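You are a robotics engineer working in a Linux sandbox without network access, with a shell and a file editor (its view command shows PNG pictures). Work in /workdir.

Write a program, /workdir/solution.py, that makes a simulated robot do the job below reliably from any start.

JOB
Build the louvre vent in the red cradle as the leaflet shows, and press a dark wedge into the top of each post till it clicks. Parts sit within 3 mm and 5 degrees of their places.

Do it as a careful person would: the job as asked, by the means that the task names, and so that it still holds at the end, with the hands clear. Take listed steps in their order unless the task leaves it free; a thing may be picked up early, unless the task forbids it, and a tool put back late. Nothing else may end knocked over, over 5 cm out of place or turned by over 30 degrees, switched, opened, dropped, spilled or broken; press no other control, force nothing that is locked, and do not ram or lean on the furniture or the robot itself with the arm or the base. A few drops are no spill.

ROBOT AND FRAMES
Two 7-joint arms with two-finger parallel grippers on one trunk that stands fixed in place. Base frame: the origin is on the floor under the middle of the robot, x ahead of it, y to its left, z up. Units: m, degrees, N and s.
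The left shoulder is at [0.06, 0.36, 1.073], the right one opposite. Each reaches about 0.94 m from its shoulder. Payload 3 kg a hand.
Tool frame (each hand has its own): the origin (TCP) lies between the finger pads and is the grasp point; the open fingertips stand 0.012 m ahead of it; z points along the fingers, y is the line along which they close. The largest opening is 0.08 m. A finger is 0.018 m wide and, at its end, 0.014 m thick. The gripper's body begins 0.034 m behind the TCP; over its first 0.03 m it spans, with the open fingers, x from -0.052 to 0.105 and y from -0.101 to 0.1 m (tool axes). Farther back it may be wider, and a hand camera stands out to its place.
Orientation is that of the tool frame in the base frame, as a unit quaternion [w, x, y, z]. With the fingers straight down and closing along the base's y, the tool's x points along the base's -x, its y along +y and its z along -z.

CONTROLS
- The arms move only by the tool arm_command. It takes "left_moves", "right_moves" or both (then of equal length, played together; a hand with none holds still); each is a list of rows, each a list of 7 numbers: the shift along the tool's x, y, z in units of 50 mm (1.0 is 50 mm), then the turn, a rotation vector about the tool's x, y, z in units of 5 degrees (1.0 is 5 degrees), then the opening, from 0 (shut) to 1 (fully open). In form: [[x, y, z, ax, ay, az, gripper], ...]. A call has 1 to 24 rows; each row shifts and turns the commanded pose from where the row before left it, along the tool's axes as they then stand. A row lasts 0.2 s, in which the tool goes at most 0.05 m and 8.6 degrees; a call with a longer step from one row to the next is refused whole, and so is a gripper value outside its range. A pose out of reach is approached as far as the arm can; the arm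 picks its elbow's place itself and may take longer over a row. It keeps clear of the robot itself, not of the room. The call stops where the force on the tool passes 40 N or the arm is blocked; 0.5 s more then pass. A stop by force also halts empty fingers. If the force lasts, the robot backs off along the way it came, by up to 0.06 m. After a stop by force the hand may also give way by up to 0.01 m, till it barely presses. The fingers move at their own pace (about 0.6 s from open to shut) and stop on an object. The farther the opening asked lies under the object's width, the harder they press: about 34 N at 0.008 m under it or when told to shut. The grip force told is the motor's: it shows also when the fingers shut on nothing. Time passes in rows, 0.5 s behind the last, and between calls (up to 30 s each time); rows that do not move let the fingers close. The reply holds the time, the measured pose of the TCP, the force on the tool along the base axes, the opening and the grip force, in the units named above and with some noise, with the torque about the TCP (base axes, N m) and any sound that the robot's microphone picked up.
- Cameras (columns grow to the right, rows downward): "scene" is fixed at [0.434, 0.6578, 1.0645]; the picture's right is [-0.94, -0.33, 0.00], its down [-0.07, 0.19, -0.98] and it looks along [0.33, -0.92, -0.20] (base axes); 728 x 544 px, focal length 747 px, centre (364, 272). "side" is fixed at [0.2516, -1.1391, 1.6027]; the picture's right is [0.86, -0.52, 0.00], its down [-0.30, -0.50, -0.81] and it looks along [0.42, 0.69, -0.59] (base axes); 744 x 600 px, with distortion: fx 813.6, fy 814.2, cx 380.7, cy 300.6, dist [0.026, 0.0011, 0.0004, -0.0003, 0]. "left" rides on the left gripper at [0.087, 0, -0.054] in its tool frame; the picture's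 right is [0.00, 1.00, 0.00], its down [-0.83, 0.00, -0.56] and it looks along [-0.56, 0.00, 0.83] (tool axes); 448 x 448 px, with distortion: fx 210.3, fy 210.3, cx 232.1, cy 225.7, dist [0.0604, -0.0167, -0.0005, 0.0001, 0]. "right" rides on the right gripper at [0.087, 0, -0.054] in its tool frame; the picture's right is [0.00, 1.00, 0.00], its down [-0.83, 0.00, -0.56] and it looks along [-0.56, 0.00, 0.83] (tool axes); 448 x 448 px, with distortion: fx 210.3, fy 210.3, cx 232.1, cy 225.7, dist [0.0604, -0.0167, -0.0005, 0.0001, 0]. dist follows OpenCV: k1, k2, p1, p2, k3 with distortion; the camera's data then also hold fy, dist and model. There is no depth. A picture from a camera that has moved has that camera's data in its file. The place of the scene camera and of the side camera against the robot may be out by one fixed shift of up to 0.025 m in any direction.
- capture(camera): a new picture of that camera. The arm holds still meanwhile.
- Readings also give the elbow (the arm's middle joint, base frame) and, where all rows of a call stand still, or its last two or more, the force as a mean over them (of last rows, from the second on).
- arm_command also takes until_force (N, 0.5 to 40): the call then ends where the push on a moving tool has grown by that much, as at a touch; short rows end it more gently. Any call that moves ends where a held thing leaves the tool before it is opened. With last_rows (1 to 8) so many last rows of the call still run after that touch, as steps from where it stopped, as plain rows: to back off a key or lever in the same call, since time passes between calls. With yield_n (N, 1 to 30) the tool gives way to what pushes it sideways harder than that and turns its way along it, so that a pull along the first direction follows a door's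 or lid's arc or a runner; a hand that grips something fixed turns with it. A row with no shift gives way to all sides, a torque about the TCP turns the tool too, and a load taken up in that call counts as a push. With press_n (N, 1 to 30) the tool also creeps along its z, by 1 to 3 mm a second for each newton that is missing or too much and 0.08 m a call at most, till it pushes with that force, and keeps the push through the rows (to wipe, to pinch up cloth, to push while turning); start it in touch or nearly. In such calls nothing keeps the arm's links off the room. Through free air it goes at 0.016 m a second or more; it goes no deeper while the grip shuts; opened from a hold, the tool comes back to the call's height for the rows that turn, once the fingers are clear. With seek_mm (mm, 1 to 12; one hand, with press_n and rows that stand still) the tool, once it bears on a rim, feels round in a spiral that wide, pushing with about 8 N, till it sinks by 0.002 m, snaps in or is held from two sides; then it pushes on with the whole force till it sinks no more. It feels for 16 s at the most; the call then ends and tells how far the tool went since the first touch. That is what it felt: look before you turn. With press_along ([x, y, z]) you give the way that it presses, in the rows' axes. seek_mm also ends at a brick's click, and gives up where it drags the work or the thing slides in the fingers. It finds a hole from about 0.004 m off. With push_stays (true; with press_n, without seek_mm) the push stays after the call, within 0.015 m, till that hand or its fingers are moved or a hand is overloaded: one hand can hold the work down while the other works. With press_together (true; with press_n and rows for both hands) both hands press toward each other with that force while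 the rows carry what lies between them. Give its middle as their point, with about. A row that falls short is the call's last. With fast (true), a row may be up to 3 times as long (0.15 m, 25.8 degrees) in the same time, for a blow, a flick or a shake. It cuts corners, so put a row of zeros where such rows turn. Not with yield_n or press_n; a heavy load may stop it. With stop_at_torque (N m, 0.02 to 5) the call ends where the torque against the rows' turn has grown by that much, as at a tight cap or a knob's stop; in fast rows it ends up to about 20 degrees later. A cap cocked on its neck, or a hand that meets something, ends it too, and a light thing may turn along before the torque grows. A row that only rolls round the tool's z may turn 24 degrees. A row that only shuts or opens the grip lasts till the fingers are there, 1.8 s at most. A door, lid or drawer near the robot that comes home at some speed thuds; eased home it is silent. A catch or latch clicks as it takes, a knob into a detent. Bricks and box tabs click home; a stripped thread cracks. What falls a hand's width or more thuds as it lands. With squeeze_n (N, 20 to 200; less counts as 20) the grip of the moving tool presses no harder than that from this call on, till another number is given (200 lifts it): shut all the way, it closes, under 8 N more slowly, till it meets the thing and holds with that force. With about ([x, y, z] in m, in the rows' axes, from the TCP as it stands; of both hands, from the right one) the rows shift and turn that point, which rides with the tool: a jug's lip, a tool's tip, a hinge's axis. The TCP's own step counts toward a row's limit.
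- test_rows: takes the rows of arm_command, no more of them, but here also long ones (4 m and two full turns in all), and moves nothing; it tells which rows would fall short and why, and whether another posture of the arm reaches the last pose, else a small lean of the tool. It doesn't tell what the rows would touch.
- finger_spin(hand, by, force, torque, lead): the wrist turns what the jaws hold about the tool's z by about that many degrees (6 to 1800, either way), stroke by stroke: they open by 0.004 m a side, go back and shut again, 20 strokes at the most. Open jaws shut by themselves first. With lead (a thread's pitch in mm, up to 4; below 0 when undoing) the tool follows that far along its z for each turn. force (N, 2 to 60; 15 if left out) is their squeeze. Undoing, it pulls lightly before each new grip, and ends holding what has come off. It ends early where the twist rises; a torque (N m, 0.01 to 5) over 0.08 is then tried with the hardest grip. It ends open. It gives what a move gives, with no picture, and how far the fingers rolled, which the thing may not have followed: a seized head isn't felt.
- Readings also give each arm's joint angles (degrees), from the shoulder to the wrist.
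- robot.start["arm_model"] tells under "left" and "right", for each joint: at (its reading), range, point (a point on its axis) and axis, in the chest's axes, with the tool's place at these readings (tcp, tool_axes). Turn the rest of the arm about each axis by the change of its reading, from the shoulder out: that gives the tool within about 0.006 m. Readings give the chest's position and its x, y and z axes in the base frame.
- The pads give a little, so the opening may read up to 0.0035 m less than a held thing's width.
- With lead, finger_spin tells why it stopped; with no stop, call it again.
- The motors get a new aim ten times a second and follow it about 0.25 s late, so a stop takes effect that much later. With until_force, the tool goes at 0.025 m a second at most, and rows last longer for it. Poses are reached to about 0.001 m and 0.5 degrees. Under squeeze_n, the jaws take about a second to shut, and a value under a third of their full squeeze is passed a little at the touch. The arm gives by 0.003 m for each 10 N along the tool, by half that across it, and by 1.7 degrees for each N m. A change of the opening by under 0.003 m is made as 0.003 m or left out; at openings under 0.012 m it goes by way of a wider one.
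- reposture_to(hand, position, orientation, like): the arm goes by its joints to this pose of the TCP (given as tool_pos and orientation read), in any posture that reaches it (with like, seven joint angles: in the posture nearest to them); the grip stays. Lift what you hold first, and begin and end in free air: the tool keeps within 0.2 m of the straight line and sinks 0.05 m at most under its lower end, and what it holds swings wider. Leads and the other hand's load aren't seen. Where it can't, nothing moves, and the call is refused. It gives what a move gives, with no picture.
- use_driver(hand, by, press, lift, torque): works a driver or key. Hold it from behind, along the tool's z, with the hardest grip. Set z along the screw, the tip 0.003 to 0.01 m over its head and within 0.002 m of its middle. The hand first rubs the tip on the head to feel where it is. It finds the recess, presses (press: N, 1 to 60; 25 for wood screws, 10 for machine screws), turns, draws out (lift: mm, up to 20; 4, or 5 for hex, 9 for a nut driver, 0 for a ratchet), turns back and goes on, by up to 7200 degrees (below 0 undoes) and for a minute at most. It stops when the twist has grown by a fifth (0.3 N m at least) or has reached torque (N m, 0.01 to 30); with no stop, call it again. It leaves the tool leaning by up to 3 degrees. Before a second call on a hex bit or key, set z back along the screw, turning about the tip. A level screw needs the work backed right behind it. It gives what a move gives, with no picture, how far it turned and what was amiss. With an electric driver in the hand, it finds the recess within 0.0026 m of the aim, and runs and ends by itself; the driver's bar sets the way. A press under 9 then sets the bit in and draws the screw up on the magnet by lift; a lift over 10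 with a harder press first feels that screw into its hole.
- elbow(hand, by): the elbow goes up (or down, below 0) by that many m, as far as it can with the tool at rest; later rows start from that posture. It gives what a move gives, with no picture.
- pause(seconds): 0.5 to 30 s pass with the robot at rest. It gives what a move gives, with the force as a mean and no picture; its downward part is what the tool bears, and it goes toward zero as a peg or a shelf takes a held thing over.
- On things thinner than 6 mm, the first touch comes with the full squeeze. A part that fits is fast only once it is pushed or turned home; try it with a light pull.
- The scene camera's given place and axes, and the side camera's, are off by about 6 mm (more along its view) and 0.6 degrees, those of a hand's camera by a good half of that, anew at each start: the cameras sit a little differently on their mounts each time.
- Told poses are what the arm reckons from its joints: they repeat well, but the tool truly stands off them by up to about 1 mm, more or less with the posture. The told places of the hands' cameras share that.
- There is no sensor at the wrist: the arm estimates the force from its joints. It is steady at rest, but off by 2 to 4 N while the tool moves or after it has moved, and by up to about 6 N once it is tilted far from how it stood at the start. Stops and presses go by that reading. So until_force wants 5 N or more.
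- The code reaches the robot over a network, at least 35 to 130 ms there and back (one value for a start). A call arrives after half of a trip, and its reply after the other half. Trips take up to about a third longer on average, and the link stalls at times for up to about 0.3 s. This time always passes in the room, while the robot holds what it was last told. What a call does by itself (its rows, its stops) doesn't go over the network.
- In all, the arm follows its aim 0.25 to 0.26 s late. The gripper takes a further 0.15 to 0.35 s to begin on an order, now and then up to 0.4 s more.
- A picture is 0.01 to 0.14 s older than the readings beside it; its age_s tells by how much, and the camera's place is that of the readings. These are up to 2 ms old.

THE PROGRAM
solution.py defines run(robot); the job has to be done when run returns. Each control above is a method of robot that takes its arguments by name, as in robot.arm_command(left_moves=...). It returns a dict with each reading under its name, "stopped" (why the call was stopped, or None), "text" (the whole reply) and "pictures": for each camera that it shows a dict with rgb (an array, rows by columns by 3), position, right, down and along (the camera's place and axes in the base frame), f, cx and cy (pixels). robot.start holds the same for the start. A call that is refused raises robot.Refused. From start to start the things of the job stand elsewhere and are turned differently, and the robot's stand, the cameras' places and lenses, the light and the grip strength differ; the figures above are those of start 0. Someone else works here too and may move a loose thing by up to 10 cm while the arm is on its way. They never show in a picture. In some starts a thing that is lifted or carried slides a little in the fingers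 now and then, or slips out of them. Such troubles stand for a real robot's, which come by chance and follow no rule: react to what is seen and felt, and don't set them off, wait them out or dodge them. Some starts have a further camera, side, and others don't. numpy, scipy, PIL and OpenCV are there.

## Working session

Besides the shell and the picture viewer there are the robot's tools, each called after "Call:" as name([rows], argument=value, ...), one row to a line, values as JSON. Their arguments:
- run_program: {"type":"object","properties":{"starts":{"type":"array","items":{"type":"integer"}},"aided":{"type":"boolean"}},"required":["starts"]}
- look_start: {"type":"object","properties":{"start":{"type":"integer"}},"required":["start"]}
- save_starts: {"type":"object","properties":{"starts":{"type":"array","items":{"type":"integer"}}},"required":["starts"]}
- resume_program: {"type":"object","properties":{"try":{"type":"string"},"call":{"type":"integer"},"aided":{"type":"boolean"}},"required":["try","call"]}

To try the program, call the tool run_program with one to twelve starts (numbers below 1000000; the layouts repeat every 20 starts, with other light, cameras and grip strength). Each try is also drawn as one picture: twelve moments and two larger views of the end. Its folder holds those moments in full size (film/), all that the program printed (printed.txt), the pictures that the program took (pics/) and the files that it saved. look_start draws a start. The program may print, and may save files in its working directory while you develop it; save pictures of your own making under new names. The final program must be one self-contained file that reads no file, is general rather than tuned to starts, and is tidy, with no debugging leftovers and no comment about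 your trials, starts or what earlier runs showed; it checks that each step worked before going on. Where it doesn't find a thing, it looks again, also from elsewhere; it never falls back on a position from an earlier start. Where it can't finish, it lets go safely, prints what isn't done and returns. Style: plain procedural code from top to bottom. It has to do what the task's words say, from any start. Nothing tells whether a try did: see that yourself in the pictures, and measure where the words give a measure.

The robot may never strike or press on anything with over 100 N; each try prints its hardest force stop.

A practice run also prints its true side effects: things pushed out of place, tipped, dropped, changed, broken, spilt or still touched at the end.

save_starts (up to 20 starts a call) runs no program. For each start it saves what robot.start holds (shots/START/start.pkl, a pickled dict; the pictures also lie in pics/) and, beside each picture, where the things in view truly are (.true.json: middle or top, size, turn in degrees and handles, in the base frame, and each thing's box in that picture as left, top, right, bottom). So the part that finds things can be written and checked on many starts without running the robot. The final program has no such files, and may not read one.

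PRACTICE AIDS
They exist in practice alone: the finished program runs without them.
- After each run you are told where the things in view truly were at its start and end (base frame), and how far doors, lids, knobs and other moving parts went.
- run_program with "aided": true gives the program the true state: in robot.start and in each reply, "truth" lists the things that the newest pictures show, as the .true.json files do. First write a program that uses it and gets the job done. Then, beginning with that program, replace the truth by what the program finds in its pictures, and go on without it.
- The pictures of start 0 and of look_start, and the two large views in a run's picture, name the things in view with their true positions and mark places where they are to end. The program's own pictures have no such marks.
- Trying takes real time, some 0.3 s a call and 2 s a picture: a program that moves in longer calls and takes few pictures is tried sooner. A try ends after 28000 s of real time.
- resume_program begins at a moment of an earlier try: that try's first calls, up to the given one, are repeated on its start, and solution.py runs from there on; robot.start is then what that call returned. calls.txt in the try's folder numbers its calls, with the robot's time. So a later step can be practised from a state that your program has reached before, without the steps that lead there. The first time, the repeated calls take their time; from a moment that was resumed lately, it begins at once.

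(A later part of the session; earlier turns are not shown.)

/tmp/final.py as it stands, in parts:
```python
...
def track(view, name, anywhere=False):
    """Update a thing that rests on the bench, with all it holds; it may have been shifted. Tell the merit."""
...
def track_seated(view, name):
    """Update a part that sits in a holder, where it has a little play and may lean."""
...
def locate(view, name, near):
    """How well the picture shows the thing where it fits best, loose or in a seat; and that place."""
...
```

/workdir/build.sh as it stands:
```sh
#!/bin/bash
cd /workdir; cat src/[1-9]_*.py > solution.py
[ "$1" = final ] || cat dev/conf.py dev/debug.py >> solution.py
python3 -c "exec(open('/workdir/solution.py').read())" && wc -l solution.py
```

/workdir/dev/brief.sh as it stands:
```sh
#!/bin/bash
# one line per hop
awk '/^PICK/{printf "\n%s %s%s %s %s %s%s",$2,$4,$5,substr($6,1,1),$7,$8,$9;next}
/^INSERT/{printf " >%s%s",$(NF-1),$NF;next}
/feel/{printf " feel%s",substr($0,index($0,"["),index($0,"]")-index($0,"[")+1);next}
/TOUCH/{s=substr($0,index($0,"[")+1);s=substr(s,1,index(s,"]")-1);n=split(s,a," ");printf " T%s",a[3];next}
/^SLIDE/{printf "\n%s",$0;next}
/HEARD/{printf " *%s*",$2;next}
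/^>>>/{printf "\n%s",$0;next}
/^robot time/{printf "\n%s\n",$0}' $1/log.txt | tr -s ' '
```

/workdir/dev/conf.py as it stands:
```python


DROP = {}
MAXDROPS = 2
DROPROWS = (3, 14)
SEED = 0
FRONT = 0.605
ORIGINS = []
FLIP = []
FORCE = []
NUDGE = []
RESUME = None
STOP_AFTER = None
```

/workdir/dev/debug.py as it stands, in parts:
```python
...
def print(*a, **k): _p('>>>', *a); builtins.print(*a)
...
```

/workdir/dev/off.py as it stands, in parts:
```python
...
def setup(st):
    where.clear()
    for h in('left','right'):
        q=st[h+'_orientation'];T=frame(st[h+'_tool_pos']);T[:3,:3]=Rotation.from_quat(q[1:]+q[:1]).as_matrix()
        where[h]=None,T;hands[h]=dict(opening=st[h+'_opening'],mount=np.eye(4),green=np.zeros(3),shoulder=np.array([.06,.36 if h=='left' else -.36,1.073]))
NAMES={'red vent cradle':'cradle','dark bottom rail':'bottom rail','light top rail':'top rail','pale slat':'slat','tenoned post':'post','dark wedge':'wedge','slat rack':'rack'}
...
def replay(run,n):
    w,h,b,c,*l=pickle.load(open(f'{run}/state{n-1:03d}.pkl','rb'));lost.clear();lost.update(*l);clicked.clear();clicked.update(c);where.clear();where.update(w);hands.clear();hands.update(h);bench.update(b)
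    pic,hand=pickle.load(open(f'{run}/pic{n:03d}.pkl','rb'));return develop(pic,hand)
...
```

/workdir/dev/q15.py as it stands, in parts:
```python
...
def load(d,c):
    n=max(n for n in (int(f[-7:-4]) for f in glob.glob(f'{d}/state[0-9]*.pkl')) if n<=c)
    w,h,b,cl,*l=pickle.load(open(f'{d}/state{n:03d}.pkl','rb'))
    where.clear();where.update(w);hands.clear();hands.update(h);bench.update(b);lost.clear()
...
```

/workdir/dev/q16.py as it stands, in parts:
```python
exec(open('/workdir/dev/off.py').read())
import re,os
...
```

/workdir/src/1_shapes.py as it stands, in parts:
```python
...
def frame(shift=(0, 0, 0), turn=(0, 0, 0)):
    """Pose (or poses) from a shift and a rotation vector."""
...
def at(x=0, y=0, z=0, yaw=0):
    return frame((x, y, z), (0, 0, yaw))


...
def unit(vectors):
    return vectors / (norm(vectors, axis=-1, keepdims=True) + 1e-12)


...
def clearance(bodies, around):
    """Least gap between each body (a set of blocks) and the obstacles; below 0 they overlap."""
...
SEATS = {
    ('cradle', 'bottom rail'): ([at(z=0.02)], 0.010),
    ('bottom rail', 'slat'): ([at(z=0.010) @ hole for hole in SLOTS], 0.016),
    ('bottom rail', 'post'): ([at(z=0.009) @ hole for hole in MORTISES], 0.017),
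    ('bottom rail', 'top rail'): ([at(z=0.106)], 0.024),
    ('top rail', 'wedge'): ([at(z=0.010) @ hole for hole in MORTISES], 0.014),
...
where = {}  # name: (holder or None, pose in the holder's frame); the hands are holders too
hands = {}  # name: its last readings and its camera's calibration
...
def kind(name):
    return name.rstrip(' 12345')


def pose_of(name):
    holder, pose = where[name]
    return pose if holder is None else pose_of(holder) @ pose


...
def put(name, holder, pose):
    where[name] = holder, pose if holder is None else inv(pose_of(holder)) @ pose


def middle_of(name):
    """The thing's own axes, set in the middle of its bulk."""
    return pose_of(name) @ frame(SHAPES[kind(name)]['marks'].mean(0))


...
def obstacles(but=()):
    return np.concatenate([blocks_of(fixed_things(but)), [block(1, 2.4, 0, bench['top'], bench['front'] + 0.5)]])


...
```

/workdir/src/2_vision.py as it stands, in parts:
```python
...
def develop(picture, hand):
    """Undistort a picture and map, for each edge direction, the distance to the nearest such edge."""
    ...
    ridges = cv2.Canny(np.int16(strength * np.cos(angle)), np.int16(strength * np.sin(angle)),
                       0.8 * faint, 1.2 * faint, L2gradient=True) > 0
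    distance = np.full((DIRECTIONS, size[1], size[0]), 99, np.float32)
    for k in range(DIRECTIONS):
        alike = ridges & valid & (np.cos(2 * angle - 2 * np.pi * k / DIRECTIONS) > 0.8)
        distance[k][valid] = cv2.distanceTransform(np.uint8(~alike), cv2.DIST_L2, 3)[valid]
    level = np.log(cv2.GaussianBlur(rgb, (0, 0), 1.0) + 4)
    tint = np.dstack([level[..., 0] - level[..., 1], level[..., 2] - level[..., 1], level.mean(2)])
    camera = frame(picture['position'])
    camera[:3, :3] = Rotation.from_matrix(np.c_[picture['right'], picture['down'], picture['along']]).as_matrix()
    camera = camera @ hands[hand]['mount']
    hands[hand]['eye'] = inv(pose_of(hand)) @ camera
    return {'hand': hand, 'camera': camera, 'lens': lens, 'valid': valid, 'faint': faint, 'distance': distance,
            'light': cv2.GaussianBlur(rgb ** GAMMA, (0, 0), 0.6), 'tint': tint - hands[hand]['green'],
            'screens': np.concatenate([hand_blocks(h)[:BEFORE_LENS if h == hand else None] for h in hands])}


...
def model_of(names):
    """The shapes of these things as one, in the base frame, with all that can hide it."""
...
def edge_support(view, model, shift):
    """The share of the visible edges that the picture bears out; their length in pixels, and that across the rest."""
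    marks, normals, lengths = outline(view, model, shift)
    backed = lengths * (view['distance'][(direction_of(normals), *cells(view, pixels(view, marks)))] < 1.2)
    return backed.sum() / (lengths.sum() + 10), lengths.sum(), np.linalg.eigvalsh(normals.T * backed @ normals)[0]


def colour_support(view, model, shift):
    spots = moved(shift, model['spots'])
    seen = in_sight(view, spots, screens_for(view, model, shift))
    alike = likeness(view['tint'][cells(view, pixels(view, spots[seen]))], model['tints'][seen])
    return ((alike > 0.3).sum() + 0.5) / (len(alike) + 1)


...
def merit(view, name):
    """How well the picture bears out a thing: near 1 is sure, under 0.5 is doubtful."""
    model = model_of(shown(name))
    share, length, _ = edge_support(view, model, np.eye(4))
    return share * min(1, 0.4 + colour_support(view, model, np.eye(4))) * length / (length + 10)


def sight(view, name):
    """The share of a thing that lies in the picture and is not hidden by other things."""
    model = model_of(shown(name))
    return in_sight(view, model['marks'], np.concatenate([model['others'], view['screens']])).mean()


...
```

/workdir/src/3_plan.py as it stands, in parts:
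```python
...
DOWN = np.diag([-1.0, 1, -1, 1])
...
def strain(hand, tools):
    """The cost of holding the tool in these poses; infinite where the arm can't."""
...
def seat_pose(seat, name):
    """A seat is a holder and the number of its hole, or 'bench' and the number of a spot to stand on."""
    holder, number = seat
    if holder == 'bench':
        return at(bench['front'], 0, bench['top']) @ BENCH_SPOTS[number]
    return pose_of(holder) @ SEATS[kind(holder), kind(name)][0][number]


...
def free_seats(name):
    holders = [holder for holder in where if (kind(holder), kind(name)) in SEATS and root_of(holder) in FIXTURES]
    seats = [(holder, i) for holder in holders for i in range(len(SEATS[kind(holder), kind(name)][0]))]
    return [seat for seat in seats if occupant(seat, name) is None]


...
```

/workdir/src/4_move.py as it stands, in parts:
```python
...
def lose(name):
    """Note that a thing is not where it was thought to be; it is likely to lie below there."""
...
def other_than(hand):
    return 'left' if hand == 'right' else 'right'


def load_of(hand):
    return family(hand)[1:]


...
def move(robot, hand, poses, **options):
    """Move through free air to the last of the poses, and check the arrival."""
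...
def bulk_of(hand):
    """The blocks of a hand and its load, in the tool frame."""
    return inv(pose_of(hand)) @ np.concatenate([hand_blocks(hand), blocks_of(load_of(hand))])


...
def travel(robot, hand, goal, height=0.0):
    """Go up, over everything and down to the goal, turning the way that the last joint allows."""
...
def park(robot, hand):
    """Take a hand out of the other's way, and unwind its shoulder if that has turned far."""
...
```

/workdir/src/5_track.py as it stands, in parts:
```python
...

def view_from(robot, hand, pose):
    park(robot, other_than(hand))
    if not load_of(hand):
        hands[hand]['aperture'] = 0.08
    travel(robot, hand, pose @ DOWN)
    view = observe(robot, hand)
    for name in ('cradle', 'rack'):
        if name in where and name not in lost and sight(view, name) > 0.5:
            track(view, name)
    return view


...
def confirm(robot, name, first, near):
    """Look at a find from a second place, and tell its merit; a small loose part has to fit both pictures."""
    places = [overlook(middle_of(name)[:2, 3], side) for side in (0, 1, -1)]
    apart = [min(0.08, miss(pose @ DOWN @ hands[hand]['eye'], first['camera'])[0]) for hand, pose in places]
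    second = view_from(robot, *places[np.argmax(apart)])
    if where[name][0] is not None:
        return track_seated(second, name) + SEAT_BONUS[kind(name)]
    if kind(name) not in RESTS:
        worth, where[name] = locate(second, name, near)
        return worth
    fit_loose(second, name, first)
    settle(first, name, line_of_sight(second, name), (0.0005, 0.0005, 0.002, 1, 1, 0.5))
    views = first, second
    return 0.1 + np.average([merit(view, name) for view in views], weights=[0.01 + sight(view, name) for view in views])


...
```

```bash
cd /workdir && bash dev/brief.sh runs/050_start408 | cut -c1-150 | tail -8; head -c 600 runs/049_start408/pics/287_left.json; echo; cat > dev/q17.py <<'E'
exec(open('/workdir/dev/off.py').read())
import re
run='runs/050_start408'
L=open(run+'/log.txt').read()
n=int(re.findall(r'PICK (\d+) t=\d+ wedge',L)[-1])
def cam(p):
    c=frame(p['position']);c[:3,:3]=Rotation.from_matrix(np.c_[p['right'],p['down'],p['along']]).as_matrix();return c
E={}
for k in (2,4):
    replay(run,k);p,h=pickle.load(open(f'{run}/pic{k:03d}.pkl','rb'));E[h]=inv(pose_of(h))@cam(p)
replay(run,n)
name=[w for w in ('wedge 1','wedge 2') if where[w][0]=='rack'][0]
where[name]='rack',min(SEATS['rack','wedge'][0],key=lambda s:(pose_of('rack')@s)[1,3])
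lose(name);start=where[name]
for f in '287_left 290_left 292_left 294_left 297_right 300_left 304_right 307_left 310_right 313_left 315_left 318_left 321_right 324_left 326_left 329_right 333_left 335_left 338_right 341_left'.split():
    p=json.load(open(f'runs/049_start408/pics/{f}.json'));p=p.get('camera',p) if isinstance(p.get('camera'),dict) else p
    p['rgb']=cv2.imread(f'runs/049_start408/pics/{f}.png')[...,::-1];h=f[4:]
    where[h]=None,cam(p)@inv(E[h]);o=other_than(h);where[o]=None,at(.47,hands[o]['shoulder'][1]*1.25,1.08)@DOWN;hands[h]['opening']=.08
    v=develop(p,h);where[name]=start
    tr=[round(track(v,x),2) if sight(v,x)>.5 else None for x in ('cradle','rack')]
    w,pl=locate(v,name,(pose_of(name),.4,180))
    where[name]='rack',min(SEATS['rack','wedge'][0],key=lambda s:(pose_of('rack')@s)[1,3])
    m0=merit(v,name);m=track_seated(v,name);M=model_of([name])
    print(f,tr,'locate %.2f'%w,pl[0],'| seat %.2f -> %.2f'%(m0,m),'e %.2f L %.0f'%edge_support(v,M,np.eye(4))[:2],'c %.2f'%colour_support(v,M,np.eye(4)),'d %.2f'%norm((v['camera']-pose_of(name))[:3,3]))
E
python3 dev/q17.py
```

```text
194 toprail r w44 lean-8 >rail',0)
>>> the top rail has slipped out of the fingers
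207 toprail r w44 lean-8 >rail',0) T24.2 feel[ -1.5 2.2 -20.6]
225 wedge2 r w20 lean-28 >rail',0) *snap* T15.9
241 wedge1 l w20 lean0 >('rack',1)
258 wedge1 r w20 lean-28 >rail',1) *snap* T15.5
>>> The vent is built.
robot time 554 real 789 cpu 132 calls 276
{"position": [0.6056, 0.1054, 1.0395], "right": [0.0026, 1.0, 0.0028], "down": [0.8261, -0.0037, 0.5635], "along": [0.5635, 0.0009, -0.8261], "f": 210.3, "cx": 232.1, "cy": 225.7, "fy": 210.3, "dist": [0.0604, -0.0167, -0.0005, 0.0001, 0], "model": "radial", "age_s": 0.025}
287_left [np.float64(0.74), np.float64(0.86)] locate 0.51 rack | seat 0.19 -> 0.23 e 0.35 L 59 c 0.36 d 0.31
290_left [np.float64(0.65), np.float64(0.78)] locate 0.62 rack | seat 0.32 -> 0.34 e 0.44 L 60 c 0.50 d 0.35
292_left [np.float64(0.7), np.float64(0.84)] locate 0.57 rack | seat 0.29 -> 0.29 e 0.40 L 58 c 0.46 d 0.33
294_left [None, np.float64(0.82)] locate 0.45 rack | seat 0.17 -> 0.17 e 0.35 L 62 c 0.17 d 0.31
297_right [np.float64(0.84), np.float64(0.87)] locate 0.73 rack | seat 0.45 -> 0.45 e 0.53 L 60 c 0.66 d 0.37
300_left [None, np.float64(0.85)] locate 0.48 rack | seat 0.19 -> 0.20 e 0.34 L 62 c 0.29 d 0.31
304_right [np.float64(0.77), None] locate 0.44 top rail | seat 0.00 -> 0.00 e 0.00 L 0 c 0.50 d 0.63
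307_left [np.float64(0.63), np.float64(0.88)] locate 0.30 None | seat 0.10 -> 0.09 e 0.23 L 40 c 0.07 d 0.45
310_right [np.float64(0.76), np.float64(0.87)] locate 0.72 rack | seat 0.44 -> 0.44 e 0.53 L 55 c 0.58 d 0.42
313_left [None, np.float64(0.85)] locate 0.55 rack | seat 0.18 -> 0.27 e 0.39 L 62 c 0.41 d 0.31
315_left [None, np.float64(0.8)] locate 0.64 rack | seat 0.37 -> 0.36 e 0.47 L 60 c 0.50 d 0.47
318_left [None, np.float64(0.85)] locate 0.57 rack | seat 0.18 -> 0.30 e 0.49 L 62 c 0.32 d 0.31
321_right [None, None] locate 0.15 None | seat 0.00 -> 0.00 e 0.00 L 0 c 0.50 d 0.74
324_left [np.float64(0.66), np.float64(0.82)] locate 0.55 rack | seat 0.27 -> 0.27 e 0.50 L 56 c 0.25 d 0.37
326_left [np.float64(0.66), np.float64(0.77)] locate 0.57 rack | seat 0.30 -> 0.29 e 0.37 L 59 c 0.50 d 0.35
329_right [np.float64(0.83), np.float64(0.84)] locate 0.56 rack | seat 0.28 -> 0.28 e 0.42 L 41 c 0.42 d 0.53
333_left [None, np.float64(0.78)] locate 0.59 rack | seat 0.30 -> 0.31 e 0.55 L 61 c 0.25 d 0.31
335_left [np.float64(0.71), np.float64(0.82)] locate 0.10 None | seat 0.11 -> 0.11 e 0.32 L 48 c 0.02 d 0.43
338_right [np.float64(0.76), np.float64(0.81)] locate 0.51 rack | seat 0.23 -> 0.23 e 0.43 L 11 c 0.83 d 0.58
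341_left [None, np.float64(0.82)] locate 0.55 rack | seat 0.27 -> 0.27 e 0.57 L 62 c 0.15 d 0.31
```

```bash
cd /workdir && cat > dev/q18.py <<'E'
exec(open('/workdir/dev/off.py').read())
import re,os
R=[]
for run in sorted(glob.glob('runs/046_*')+glob.glob('runs/050_*')):
  L=open(run+'/log.txt').read()
  picks=[int(x) for x in re.findall(r'PICK (\d+) t=\d+ wedge',L)]
  for f in sorted(glob.glob(run+'/pic*.pkl')):
    n=int(f[-7:-4])
    if not (n>picks[0] or 6<n<12): continue
    try: v=replay(run,n)
    except Exception: continue
    if load_of(v['hand']) or 'rack' not in where or 'wedge 1' not in where: continue
    for x in('cradle','rack'):
        if sight(v,x)>.2: track(v,x)
    for name in('wedge 1','wedge 2'):
        if where[name][0]=='rack' and sight(v,name)>.9:
            R.append(('true',norm((v['camera']-pose_of(name))[:3,3]),track_seated(v,name)))
    name='wedge 1';where['wedge 9'[:-1]+'3']=None,at();name='wedge 3'
    for seat in free_seats(name):
        put(name,seat[0],seat_pose(seat,name))
        if sight(v,name)>.9 and (seat[0]=='rack' or n>picks[0]): R.append((seat[0],norm((v['camera']-pose_of(name))[:3,3]),track_seated(v,name)))
for k in('true','rack','top rail'):
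    for lo,hi in((0,.13),(.13,.18),(.18,.24),(.24,.33),(.33,.6)):
        a=np.array([r[2] for r in R if r[0]==k and lo<r[1]<=hi])
        if len(a): print(k,lo,hi,len(a),np.percentile(a,[0,10,50,90,100]))
E
python3 dev/q18.py
```

```text
true 0.24 0.33 20 [0.35 0.37 0.48 0.59 0.61]
```

```bash
cd /workdir && sed -i 's/sight(v,name)>.9/sight(v,name)>.45/g' dev/q18.py && python3 dev/q18.py
```

```text
true 0 0.13 7 [0.66 0.66 0.77 0.8  0.84]
true 0.13 0.18 28 [0.57 0.65 0.73 0.79 0.81]
true 0.18 0.24 16 [0.61 0.64 0.71 0.76 0.79]
true 0.24 0.33 56 [0.35 0.4  0.53 0.65 0.75]
true 0.33 0.6 15 [0.22 0.27 0.4  0.58 0.61]
rack 0 0.13 6 [0.02 0.06 0.11 0.15 0.19]
rack 0.13 0.18 9 [0.01 0.01 0.05 0.14 0.16]
rack 0.18 0.24 5 [0.11 0.11 0.12 0.15 0.15]
rack 0.24 0.33 8 [0.02 0.02 0.1  0.14 0.16]
rack 0.33 0.6 8 [0.   0.04 0.15 0.23 0.23]
top rail 0.24 0.33 4 [0.03 0.05 0.16 0.28 0.3 ]
top rail 0.33 0.6 5 [0.06 0.07 0.16 0.22 0.25]
```

```bash
cd /workdir && python3 - <<'E'
def sub(f,a,b):
    s=open(f).read(); assert s.count(a)==1,(f,a); open(f,'w').write(s.replace(a,b))
f='src/5_track.py'
sub(f,'''def view_from(robot, hand, pose):
    park(robot, other_than(hand))
    if not load_of(hand):
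        hands[hand]['aperture'] = 0.08
    travel(robot, hand, pose @ DOWN)
''','''def draw_near(robot, hand, name):
    """Bring the hand's camera close to a thing along its line of sight, as far as there is room."""
    line = (middle_of(name) - pose_of(hand) @ hands[hand]['eye'])[:3, 3]
    way = frame(np.linspace(0, max(0, norm(line) - 0.19), 15)[:, None] * unit(line)) @ pose_of(hand)
    free = (clearance(way[:, None] @ bulk_of(hand), obstacles()) > 0.025) & (strain(hand, way) < 2)
    move(robot, hand, [way[np.cumprod(free[1:]).sum()]], pace=0.03)


def view_from(robot, hand, pose, close_to=None):
    park(robot, other_than(hand))
    if not load_of(hand):
        hands[hand]['aperture'] = 0.08
    travel(robot, hand, pose @ DOWN)
    if close_to:
        draw_near(robot, hand, close_to)
''')
sub(f,"second = view_from(robot, *places[np.argmax(apart)])","second = view_from(robot, *places[np.argmax(apart)], close_to=name if kind(name) == 'wedge' else None)")
E
sed -i "s/^DROP = .*/DROP = {'wedge': 1}/; s/^DROPROWS = .*/DROPROWS = (0, 9)/; s/^MAXDROPS = .*/MAXDROPS = 3/" dev/conf.py && ./build.sh; awk 'length>120' src/*; grep -n "PICK.*wedge" runs/050_start408/log.txt runs/046_start378/log.txt runs/046_start373/log.txt runs/046_start377/log.txt | cut -c1-80; grep -E "^(22[2-7]) " runs/050_start408/calls.txt
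```

```text
1812 solution.py
runs/050_start408/log.txt:420:PICK 225 t=458 wedge 2 right w20 lean -28 x0 z32 [
runs/050_start408/log.txt:453:PICK 241 t=486 wedge 1 left w20 lean 0 x0 z32 [0.7
runs/050_start408/log.txt:479:PICK 258 t=513 wedge 1 right w20 lean -28 x0 z32 [
runs/046_start378/log.txt:460:PICK 251 t=477 wedge 1 right w20 lean 44 x0 z32 [0
runs/046_start378/log.txt:494:PICK 268 t=509 wedge 2 left w20 lean -12 x0 z32 [0
runs/046_start373/log.txt:327:PICK 173 t=353 wedge 2 right w20 lean -12 x0 z32 [
runs/046_start373/log.txt:361:PICK 189 t=382 wedge 1 left w20 lean -12 x0 z32 [0
runs/046_start377/log.txt:485:PICK 260 t=523 wedge 2 right w20 lean -20 x0 z32 [
runs/046_start377/log.txt:521:PICK 278 t=556 wedge 1 left w20 lean 0 x0 z32 [0.6
222 454.9 s capture
223 456.5 s arm_command
224 457.5 s arm_command
225 457.6 s capture
226 461.2 s arm_command
227 461.3 s capture
```

```bash
cd /workdir && sed -i "s/^MAXDROPS = .*/MAXDROPS = 2/" dev/conf.py && ./build.sh
```

```text
1812 solution.py
```

Call:
run_program(starts=[408,413,416,411])

```text
start 408: the program ran to its end; ended at 1103 s after 532 calls; force stops 0; side effects: lv wedge1 on the floor; picture: runs/051_start408/film.png
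truly, at the start (base frame, m): red vent cradle middle [0.758, -0.16, 0.755], turned 71.0 degrees; dark bottom rail middle [0.836, -0.406, 0.762], turned 173.0 degrees; light top rail middle [0.882, -0.54, 0.758], turned -2.0 degrees; pale slat middle [0.814, 0.257, 0.804], turned -45.0 degrees; pale slat middle [0.814, 0.213, 0.804], turned -45.0 degrees; pale slat middle [0.813, 0.169, 0.804], turned -45.0 degrees; pale slat middle [0.813, 0.125, 0.804], turned -45.0 degrees; pale slat middle [0.813, 0.081, 0.804], turned -45.0 degrees; tenoned post middle [0.631, 0.137, 0.753], turned -179.0 degrees; tenoned post middle [0.733, 0.079, 0.812], turned -90.0 degrees; dark wedge middle [0.733, 0.194, 0.773], turned -90.0 degrees; dark wedge middle [0.733, 0.144, 0.773], turned -90.0 degrees; slat rack middle [0.773, 0.169, 0.754], turned -90.0 degrees; vent rail board middle [0.808, -0.457, 0.744], turned -87.0 degrees
truly, at the end (base frame, m): red vent cradle middle [0.758, -0.16, 0.755], turned 71.0 degrees; dark bottom rail middle [0.758, -0.161, 0.773], turned -109.0 degrees; light top rail middle [0.758, -0.161, 0.876], turned 71.0 degrees; pale slat middle [0.736, -0.225, 0.825], turned -64.0 degrees; pale slat middle [0.747, -0.193, 0.825], turned -64.0 degrees; pale slat middle [0.758, -0.161, 0.825], turned -64.0 degrees; pale slat middle [0.78, -0.096, 0.825], turned -64.0 degrees; pale slat middle [0.769, -0.129, 0.825], turned -64.0 degrees; tenoned post middle [0.795, -0.054, 0.829], turned 71.0 degrees; tenoned post middle [0.721, -0.267, 0.829], turned -109.0 degrees; dark wedge middle [0.795, -0.054, 0.892], turned -109.0 degrees; dark wedge middle [0.352, 0.002, 0.003], turned 74.0 degrees
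the wedge has slipped out of the fingers
the wedge has slipped out of the fingers
the wedge has slipped out of the fingers
the wedge is not to be found
the wedge is not to be found
no arm can bring the wedge to its seat
the wedge is not to be found
the wedge is not to be found
no arm can bring the wedge to its seat
the wedge is not to be found
the wedge is not to be found
Not done, because the wedge does not come to sit: wedge on top rail

start 413: the program ran to its end; ended at 1360 s after 644 calls; force stops 0; side effects: lv wedge0 on the floor; picture: runs/051_start413/film.png
truly, at the start (base frame, m): red vent cradle middle [0.732, -0.148, 0.755], turned 22.0 degrees; dark bottom rail middle [0.832, -0.417, 0.762], turned 179.0 degrees; light top rail middle [0.765, -0.536, 0.757], turned -14.0 degrees; pale slat middle [0.769, 0.26, 0.804], turned -42.0 degrees; pale slat middle [0.771, 0.216, 0.804], turned -42.0 degrees; pale slat middle [0.773, 0.172, 0.804], turned -42.0 degrees; pale slat middle [0.776, 0.128, 0.804], turned -42.0 degrees; pale slat middle [0.778, 0.084, 0.804], turned -42.0 degrees; tenoned post middle [0.577, 0.241, 0.753], turned 36.0 degrees; tenoned post middle [0.698, 0.078, 0.812], turned -87.0 degrees; dark wedge middle [0.692, 0.193, 0.773], turned -87.0 degrees; dark wedge middle [0.695, 0.143, 0.773], turned -87.0 degrees; slat rack middle [0.734, 0.17, 0.754], turned -87.0 degrees
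truly, at the end (base frame, m): red vent cradle middle [0.732, -0.148, 0.755], turned 22.0 degrees; dark bottom rail middle [0.732, -0.148, 0.773], turned -158.0 degrees; light top rail middle [0.732, -0.148, 0.876], turned 22.0 degrees; pale slat middle [0.795, -0.123, 0.825], turned -113.0 degrees; pale slat middle [0.732, -0.148, 0.825], turned 67.0 degrees; pale slat middle [0.7, -0.161, 0.825], turned 67.0 degrees; pale slat middle [0.669, -0.174, 0.825], turned 67.0 degrees; pale slat middle [0.764, -0.136, 0.825], turned -113.0 degrees; tenoned post middle [0.837, -0.106, 0.829], turned 22.0 degrees; tenoned post middle [0.627, -0.19, 0.829], turned -158.0 degrees; dark wedge middle [-0.016, -0.294, 0.003], turned 136.0 degrees; dark wedge middle [0.837, -0.106, 0.892], turned -158.0 degrees; orange work shirt middle [0.723, 0.53, 0.751], its own corners (two of the hem, then the upper outer ends) [[0.881, 0.575, 0.748], [0.881, 0.483, 0.75], [0.778, 0.43, 0.75], [0.778, 0.63, 0.75]], the middle of its top edge [0.906, 0.53, 0.742], 29% lying open; vent rail board middle [0.759, -0.442, 0.744], turned -98.0 degrees
the wedge has slipped out of the fingers
the wedge is not to be found
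no arm can bring the wedge to its seat
the wedge is not to be found
the wedge is not to be found
the wedge is not to be found
the wedge is not to be found
the wedge is not to be found
the wedge is not to be found
the wedge is not to be found
the wedge is not to be found
Not done, because the wedge does not come to sit: wedge on top rail

start 416: the program ran to its end; ended at 845 s after 390 calls; force stops 2, the hardest at 40 N; side effects: none; picture: runs/051_start416/film.png
truly, at the start (base frame, m): red vent cradle middle [0.779, -0.212, 0.755], turned 37.0 degrees; dark bottom rail middle [0.825, -0.521, 0.762], turned 170.0 degrees; light top rail middle [0.702, -0.605, 0.759], turned -3.0 degrees; pale slat middle [0.764, 0.158, 0.804], turned -48.0 degrees; pale slat middle [0.761, 0.114, 0.804], turned -48.0 degrees; pale slat middle [0.758, 0.07, 0.804], turned -48.0 degrees; pale slat middle [0.756, 0.026, 0.804], turned -48.0 degrees; pale slat middle [0.753, -0.018, 0.804], turned -48.0 degrees; tenoned post middle [0.684, 0.165, 0.812], turned -93.0 degrees; tenoned post middle [0.673, -0.015, 0.812], turned -93.0 degrees; dark wedge middle [0.68, 0.1, 0.773], turned -93.0 degrees; dark wedge middle [0.677, 0.05, 0.773], turned -93.0 degrees; slat rack middle [0.718, 0.073, 0.754], turned -93.0 degrees; orange work shirt middle [0.723, 0.43, 0.751], its own corners (two of the hem, then the upper outer ends) [[0.88, 0.475, 0.748], [0.881, 0.383, 0.75], [0.778, 0.33, 0.75], [0.778, 0.53, 0.75]], the middle of its top edge [0.906, 0.43, 0.742], 29% lying open
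truly, at the end (base frame, m): red vent cradle middle [0.779, -0.212, 0.755], turned 37.0 degrees; dark bottom rail middle [0.779, -0.212, 0.773], turned -143.0 degrees; light top rail middle [0.779, -0.212, 0.876], turned 37.0 degrees; pale slat middle [0.725, -0.253, 0.825], turned 82.0 degrees; pale slat middle [0.752, -0.233, 0.825], turned -98.0 degrees; pale slat middle [0.806, -0.192, 0.825], turned -98.0 degrees; pale slat middle [0.779, -0.212, 0.825], turned -98.0 degrees; pale slat middle [0.833, -0.171, 0.825], turned -98.0 degrees; tenoned post middle [0.689, -0.28, 0.829], turned -143.0 degrees; tenoned post middle [0.869, -0.144, 0.829], turned -143.0 degrees; dark wedge middle [0.689, -0.28, 0.892], turned 37.0 degrees; dark wedge middle [0.869, -0.144, 0.892], turned -143.0 degrees; orange work shirt middle [0.723, 0.43, 0.751], its own corners (two of the hem, then the upper outer ends) [[0.88, 0.475, 0.748], [0.881, 0.383, 0.75], [0.778, 0.33, 0.75], [0.778, 0.53, 0.75]], the middle of its top edge [0.906, 0.43, 0.742], 29% lying open; vent rail board middle [0.738, -0.536, 0.744], turned -91.0 degrees
the slat has slipped out of the fingers
the wedge has slipped out of the fingers
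no arm can bring the wedge to its seat
no arm can bring the wedge to its seat
no arm can bring the wedge to its seat
The vent is built.

start 411: the program ran to its end; ended at 1849 s after 1022 calls; force stops 3, the hardest at 42 N; side effects: none; picture: runs/051_start411/film.png
truly, at the start (base frame, m): red vent cradle middle [0.763, 0.008, 0.755], turned -30.0 degrees; dark bottom rail middle [0.792, -0.269, 0.762], turned 14.0 degrees; light top rail middle [0.776, -0.393, 0.759], turned 11.0 degrees; pale slat middle [0.76, 0.363, 0.804], turned -45.0 degrees; pale slat middle [0.76, 0.319, 0.804], turned -45.0 degrees; pale slat middle [0.76, 0.275, 0.804], turned -45.0 degrees; pale slat middle [0.76, 0.231, 0.804], turned -45.0 degrees; pale slat middle [0.76, 0.187, 0.804], turned -45.0 degrees; tenoned post middle [0.68, 0.365, 0.812], turned -90.0 degrees; tenoned post middle [0.68, 0.185, 0.812], turned -90.0 degrees; dark wedge middle [0.68, 0.3, 0.773], turned -90.0 degrees; dark wedge middle [0.68, 0.25, 0.773], turned -90.0 degrees; slat rack middle [0.72, 0.275, 0.754], turned -90.0 degrees
truly, at the end (base frame, m): red vent cradle middle [0.763, 0.008, 0.755], turned -30.0 degrees; dark bottom rail middle [0.763, 0.008, 0.773], turned -30.0 degrees; light top rail middle [0.763, 0.008, 0.876], turned -30.0 degrees; pale slat middle [0.792, -0.009, 0.825], turned 15.0 degrees; pale slat middle [0.822, -0.026, 0.825], turned 15.0 degrees; pale slat middle [0.704, 0.042, 0.825], turned -165.0 degrees; pale slat middle [0.763, 0.008, 0.825], turned 15.0 degrees; pale slat middle [0.733, 0.025, 0.825], turned -165.0 degrees; tenoned post middle [0.665, 0.065, 0.829], turned 150.0 degrees; tenoned post middle [0.861, -0.048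, 0.829], turned -30.0 degrees; dark wedge middle [0.861, -0.048, 0.892], turned -30.0 degrees; dark wedge middle [0.682, 0.263, 0.771], turned 90.0 degrees; slat rack middle [0.722, 0.275, 0.754], turned -90.0 degrees
truly, parts that move: brown spares carton right bottom flap turns from 90 (shut) to 0 (open) degrees: -0 at the start, -0 to -0 on the way, -0 at the end; brown spares carton back bottom flap turns from 90 (shut) to 0 (open) degrees: 0 at the start, 0 to 0 on the way, 0 at the end
the slat has slipped out of the fingers
the wedge does not go into its seat
the wedge is not where it was
the wedge does not go into its seat
the wedge does not go into its seat
the wedge does not go into its seat
the wedge does not go into its seat
the wedge does not go into its seat
the wedge does not go into its seat
the wedge does not go into its seat
the wedge does not go into its seat
the wedge is not where it was
Not done, because the wedge does not come to sit: wedge on top rail
```

```bash
cd /workdir && for s in 408 413 416 411; do echo "== $s"; bash dev/brief.sh runs/051_start$s | sed -n '/toprail/,$p' | cut -c1-210 | uniq | head -24; done
```

```text
== 408
172 toprail r w44 lean-8 >rail',0) T4.5
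189 wedge2 r w20 lean36 >rail',1)
>>> TESTDROP ['wedge 2'] [0.7447, 0.1033, 0.9394]
>>> the wedge has slipped out of the fingers
206 wedge2 l w20 lean-90
208 wedge2 l w20 lean90
210 wedge2 l w20 lean-90
214 wedge2 l w20 lean75 T5.2
>>> TESTDROP ['wedge 2'] [0.7406, 0.1177, 0.8491]
>>> the wedge has slipped out of the fingers
232 wedge2 l w20 lean-90
236 wedge2 l w20 lean90 T6.6 *thud*
>>> the wedge has slipped out of the fingers *thud*
>>> the wedge is not to be found
338 wedge1 l w20 lean0 >('rack',1)
355 wedge1 r w20 lean-28 >rail',1) *snap* T16.1
>>> no arm can bring the wedge to its seat
>>> the wedge is not to be found
>>> no arm can bring the wedge to its seat
>>> the wedge is not to be found
>>> Not done, because the wedge does not come to sit: wedge on top rail
robot time 1103 real 1339 cpu 342 calls 530
== 413
154 toprail r w44 lean0 >rail',0) T4.2
171 wedge2 r w20 lean-12
>>> TESTDROP ['wedge 2'] [0.6958, 0.1445, 0.7889] >rail',0) *snap* T15.7
188 wedge1 l w20 lean-12 >rail',1)
>>> TESTDROP ['wedge 1'] [0.6813, 0.1104, 0.9593]
>>> the wedge has slipped out of the fingers
>>> the wedge is not to be found
>>> no arm can bring the wedge to its seat
>>> the wedge is not to be found
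>>> Not done, because the wedge does not come to sit: wedge on top rail
robot time 1360 real 1588 cpu 420 calls 642
== 416
150 toprail r w44 lean0 >rail',0) T20.6 feel[ -1.4 3.8 -15.6]
168 wedge2 r w20 lean-20
>>> TESTDROP ['wedge 2'] [0.6752, 0.0515, 0.8015] >rail',0) >rail',0) T9.9 T10.8 T2. *snap* T15.1
190 wedge1 r w20 lean0 >rail',1)
>>> TESTDROP ['wedge 1'] [0.6777, 0.1012, 0.9118]
>>> the wedge has slipped out of the fingers
SLIDE 208 wedge 1 left [0.8410 0.0421 0.7576|177.3 -0.0 31.3] [0.8336 0.1268 0.7576|177.3 -0.0 31.3] T12.4
SLIDE 224 wedge 1 left [0.8446 0.1057 0.7578|177.3 -0.0 31.3] [0.8381 0.1299 0.7578|177.3 -0.0 31.3] T12.
SLIDE 236 wedge 1 left [0.8295 0.1438 0.7575|-166.5 -44.6 -29.4] [0.8512 0.1563 0.7575|-166.5 -44.6 -29.4] T14.6
SLIDE 245 wedge 1 left [0.8335 0.1429 0.7567|-166.5 -44.6 -29.4] [0.8495 0.1620 0.7567|-166.5 -44.6 -29.4] T14.9
254 wedge1 l w20 lean75
256 wedge1 l w20 lean-105 T0.7 T13.1
>>> no arm can bring the wedge to its seat
279 wedge1 l w20 lean-75
283 wedge1 l w20 lean-90
288 wedge1 l w20 lean-90 T2.9
301 wedge1 r w20 lean0 T12.1
>>> no arm can bring the wedge to its seat
320 wedge1 l w20 lean-90
322 wedge1 l w20 lean-90 T2.8
334 wedge1 r w20 lean0 T15.8
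>>> no arm can bring the wedge to its seat
356 wedge1 l w20 lean90 T6.6
370 wedge1 r w20 lean-12 >rail',1) *snap* T16.7
== 411
155 toprail r w44 lean-8 >rail',0) T14.8 feel[ -0.3 -0.5 -10.6]
174 wedge1 l w20 lean36
>>> TESTDROP ['wedge 1'] [0.6808, 0.3004, 0.7881] >rail',0) T17. *snap*
195 wedge2 l w20 lean36
>>> TESTDROP ['wedge 2'] [0.6807, 0.2507, 0.8005] >rail',0) >rail',0) T4.7 T4.2 T4.9 T3.1 T3.1 T19. T2. T20.9 T1.8 T20.
>>> the wedge does not go into its seat >('rack',0) >('rack',0)
>>> the wedge is not where it was
258 wedge2 l w20 lean-90
262 wedge2 l w20 lean-90 T6.3
275 wedge2 r w20 lean36 >rail',0) T28.3 T28.1 T28.1 T28.2 T28.3 T28.4 T28.3 T28.2 T28.1 T28.1 T28.6 T28.4 T28.5 T28.5 T28.8 T28.3 T28.3 T28.6 T28.3 T28.3 T28.4 T28.4 T28.4 T28.3 T28.5 T28.5 T28.3 T28.3 T28.4 T2
>>> the wedge does not go into its seat
348 wedge2 r w20 lean-90 T7.
361 wedge2 l w20 lean0 >('rack',1)
378 wedge2 l w20 lean44 >rail',0) T28. T28. T28. T28. T28.3 T28.2 T28.2 T28.1 T28.1 T28.3 T28.5 T28.3 T28.2 T28.3 T28.3 >('rack',0) T10.7 T10.1 T11.2 T10.6 T10.9
422 wedge2 l w20 lean44
427 wedge2 l w20 lean0 >('rack',1) T11.4 T11.7
445 wedge2 l w20 lean44 >rail',0) T29.8 T29.7 T29.8 T29.8 T29.7 T29.6 T29.8 T29.6 T29.6 T29.8 T29.7 T29.6 T29.7 T29.6 T29.6 T30. T30. T30. T30. T30. T29.9 T29.8 T29.8 T29.8 T29.8 T29.8 T30. T29.8 T29.7 T29.8 T2
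>>> the wedge does not go into its seat >rail',0) T29.9 T30. T29.9 T29.9 T29.8 T30. T30. T30. T30.1 T29.9 T30.1 T29.8 T30.1 T30. T29.9 T30.1 T30.1 T30.1 T30.1 T30.2 T30.3 T30.3 T30.1 T30.1 T30.2 T29.8 T30.3 T30
>>> the wedge does not go into its seat
577 wedge2 l w20 lean-90 T7.5
589 wedge2 r w20 lean52 >rail',0) T30.7 T30.6 T30.5 T30.8 T30.8 T30.7 T30.6 T30.7 T30.6 T30.6 T30.5 T30.7 T30.8 T30.7 T30.7 T30.3 T30.2 T30.4 T30.2 T30.1 T30.2 T30.3 T30.2 T30.2 T30.3 T30.2 T30.4 T30.1 T30.4 T3
>>> the wedge does not go into its seat >rail',0) T30.5 T30.5 T30.5 T30.6 T30.5 T30.5 T30.5 T30.5 T30.5 T30.5 T30.5 T30.4 T30.5 T30.5 T30.5 T29. T29. T29. T29.1 T29. T29.1 T29. T29.1 T29.2 T28.9 T29. T29.1 T29.
>>> the wedge does not go into its seat
717 wedge2 r w20 lean-90 T7.6
```

```bash
cd /workdir && awk '/PICK 174/,/INSERT 20[0-9]/' runs/051_start411/log.txt | grep -v -E "fit (cradle|bottom|rack)|travel|discover" | cut -c1-150 | head -48
```

```text
PICK 174 t=375 wedge 1 left w20 lean 36 x0 z32 [0.6802 0.3007 0.7554|-0.1 0.1 -90.1]
   look 177 left t=384 faint 17
     fit wedge 1     0.57 (e0.67 c0.68 L56) d [-0.  -0.   0.1] mm [ 0.  -0.1 -0. ] deg
   look 179 left t=388 faint 12
     fit wedge 1     0.66 (e0.72 c0.85 L115) d [-0.1 -0.   0.4] mm [ 0.  -0.2 -0. ] deg
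    follow 181 left err [-0.  -0.2  0.2] [-0.1  0.2  0. ] F [-0.3  2.3 -0.1] o 0.0424 
    fingers left 0 -> 0.0192 40.9 [-0.2  2.3 -0.1]
>>> TESTDROP ['wedge 1'] [0.6808, 0.3004, 0.7881]
    follow 183 left err [  0.1  -0.3 -30. ] [-0.1  0.2  0. ] F [-0.2  2.4 -0.1] o 0.0192 
INSERT 184 t=396 wedge 1 ('top rail', 0)
   look 187 left t=406 faint 12
     fit wedge 1     0.54 (e0.58 c0.98 L139) d [ 0.1 -0.  -0. ] mm [-0.  -0.3 -0. ] deg
     fit top rail    0.83 (e0.84 c0.89 L537) d [ 0.1 -0.1  0.1] mm [0. 0. 0.] deg
   look 188 left t=406 faint 12
     fit wedge 1     0.56 (e0.60 c0.98 L138) d [ 0.1 -0.1 -0. ] mm [-0.  -0.4 -0. ] deg
     fit top rail    0.82 (e0.84 c0.86 L554) d [-0.1 -0.4  0.6] mm [-0.6 -0.2 -0.1] deg
    follow 189 left err [ 0.1 -0.1  0.3] [ 0.4  0.3 -0.3] F [-0.9  2.1  0.2] o 0.0192 
    follow 190 left err [ 0.7 -0.5 17. ] [-0.4 -0.6  0. ] F [-0.5  2.2  3. ] o 0.0192 TOUCH
      HEARD snap
    follow 191 left err [ 0.2 -0.5 15.5] [-0.3 -0.3  0. ] F [-3.8  2.5 22.7] o 0.0192 
    fingers left 0.041999999999999996 -> 0.0422 0.0 [0.4 1.9 1.1]
    follow 193 left err [  0.7   0.6 -17.4] [ 0.8  0.7 -0. ] F [0.5 2.4 0.3] o 0.0422 
   look 195 left t=424 faint 13
     fit top rail    0.83 (e0.84 c0.90 L661) d [-0.2 -0.1  0.2] mm [0. 0. 0.] deg
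     fit wedge 1     0.66 (e0.74 c0.97 L88) d [  2.2  -0.4 -12.3] mm [ 1.   7.2 -0.4] deg
PICK 195 t=424 wedge 2 left w20 lean 36 x0 z32 [0.6806 0.2505 0.7558|0.1 0.2 -90.2]
    follow 197 left err [1.9 1.3 0.5] [-0.2 -0.3 -0.2] F [1.1 2.5 1.3] o 0.0422 
   look 198 left t=434 faint 17
     fit wedge 2     0.59 (e0.70 c0.72 L55) d [-0. -0.  0.] mm [ 0. -0.  0.] deg
   look 200 left t=437 faint 13
     fit wedge 2     0.70 (e0.76 c0.89 L113) d [0.  0.  0.1] mm [-0.   0.1  0. ] deg
    follow 202 left err [ 0.5 -0.4  0.4] [-0.1 -0.4  0.1] F [0.9 2.4 1.7] o 0.0422 
    fingers left 0 -> 0.0192 41.3 [0.5 2.9 1.9]
>>> TESTDROP ['wedge 2'] [0.6807, 0.2507, 0.8005]
    follow 204 left err [  0.   -0.2 -17.3] [ 0.2 -0.1  0.2] F [0.4 2.5 1.2] o 0.0186 
INSERT 205 t=445 wedge 2 ('top rail', 0)
```

```bash
cd /workdir && awk '/PICK 232/,/FIND 2[4-9]/' runs/051_start408/log.txt | grep -v -E "fit (cradle|bottom|rack)|discover" | cut -c1-150 | head -34; echo; awk '/PICK 288/,/PICK 320/' runs/051_start416/log.txt | grep -v -E "fit (cradle|bottom|rack)|discover|travel" | cut -c1-150 | head -40
```

```text
PICK 232 t=445 wedge 2 left w20 lean -90 x-13 z8 [0.7435 0.1401 0.7698|68.4 65.3 -73.0]
    travel 233 left [0.743 0.133 0.92 ] q [3.5, 40.1, 18.1, 84.9, -9.4, 55.6, -70.2] est [  0.629  55.242 -77.697]
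   look 234 left t=449 faint 25
     fit wedge 2     0.68 (e0.73 c0.62 L152) d [-1.4 -0.7  1.6] mm [ 5.  -2.5  6.5] deg
     end_up [0.79, 0.72, 0.77, 0.68] 0.04 
   look 236 left t=452 faint 22
     fit wedge 2     0.54 (e0.57 c0.70 L243) d [-0.6  2.6 -0.2] mm [0.1 0.  1.8] deg
     end_up [0.67, 0.6, 0.78, 0.74] 0.09 FLIP
PICK 236 t=452 wedge 2 left w20 lean 90 x13 z8 [0.7422 0.1067 0.7709|-63.0 -68.0 -67.7]
    follow 237 left err [-1.2  1.3  1.3] [-0.3  0.1  0.3] F [-0.6  0.8  0.9] o 0.042 
    travel 237 left [0.742 0.114 0.92 ] q [10.8, 42.0, 13.1, 79.3, -13.9, 62.1, -57.5] est [  0.645  61.209 -62.605]
   look 238 left t=454 faint 25
     fit wedge 2     0.72 (e0.76 c0.67 L178) d [ 0.8 -1.4  0.1] mm [-0.  -0.  -0.8] deg
     end_up [0.74, 0.74, 0.69, 0.64] 0.19 
   look 240 left t=457 faint 21
     fit wedge 2     0.78 (e0.81 c0.78 L250) d [-0.8  0.8 -0.1] mm [-0.1 -0.   1.2] deg
     end_up [0.84, 0.8, 0.68, 0.53] 0.46 
    follow 242 left err [ 0.2 -0.3  6.6] [ 0.2  0.1 -0.2] F [-1.7  0.9  1.5] o 0.042 TOUCH
    fingers left 0 -> 0.0193 29.9 [-1.   0.9  0.6]
      HEARD thud
>>> the wedge has slipped out of the fingers
      HEARD thud
FIND 248 wedge 2

PICK 288 t=611 wedge 1 left w20 lean -90 x-13 z8 [0.5963 0.1000 0.7480|0.5 101.4 0.3]
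   look 291 left t=618 faint 26
     fit wedge 1     0.80 (e0.86 c0.60 L138) d [-2.3 -0.9 -0. ] mm [-0.  -0.  -0.3] deg
     end_up [0.86, 0.73, 0.84, 0.71] 0.06 
   look 293 left t=620 faint 23
     fit wedge 1     0.74 (e0.77 c0.73 L218) d [-2.5  0.7  1.2] mm [-0.1  3.1  0.4] deg
     end_up [0.81, 0.79, 0.77, 0.67] 0.19 
    follow 295 left err [-0.8 -0.5  2.9] [-0.2 -0.2  0.1] F [ 2.7  0.  -0.9] o 0.0417 TOUCH
    fingers left 0 -> 0.0187 42.7 [ 1.2  0.1 -0.2]
   look 301 left t=635 faint 34
     fit wedge 1     0.43 (e0.50 c0.50 L164) d [-0.1  0.   0. ] mm [-0.  0.  0.] deg
     end_up [0.45, 0.48, 0.49, 0.54] 0.13 
PICK 301 t=635 wedge 1 right w20 lean 0 x0 z32 [0.6306 0.0007 1.0258|0.5 0.3 -74.9]
   look 303 right t=639 faint 20
     fit wedge 1     0.65 (e0.67 c0.91 L234) d [ 3.  -1.1  1.6] mm [ 0.1 -9.7 -0.6] deg
     end_up [0.67, 0.52, 0.83, 0.85] 0.2 FLIP
    follow 304 right err [ 0.7 -1.6 -1.6] [ 0.3 -0.2  0. ] F [-0.7 -0.7  0.4] o 0.0425 
   look 309 left t=660 faint 35
     fit wedge 1     0.54 (e0.56 c0.82 L218) d [-0.1  0.1  2. ] mm [ 0. -0. -0.] deg
     end_up [0.65, 0.7, 0.6, 0.52] 0.37 
SETDOWN wedge 1
    follow 311 left err [-0.1  1.  12.1] [0.  0.3 0. ] F [-0.1  0.1 -0.8] o 0.0187 TOUCH
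    fingers left 0.04 -> 0.0398 0.1 [-0.1  0.1 -0.7]
>>> no arm can bring the wedge to its seat
FIND 315 wedge 1
   look 317 left t=676 faint 27
     locate wedge 1 0.78 None
   look 320 left t=681 faint 21
     fit wedge 1     0.80 (e0.84 c0.84 L183) d [-1.   0.1  0.1] mm [-0.  -0.1  0.4] deg
     confirm 0.86 [0.6251 0.1014 0.7416|-123.1 0.2 131.2]
PICK 320 t=681 wedge 1 left w20 lean -90 x-13 z8 [0.6251 0.1014 0.7416|-123.1 0.2 131.2]
```

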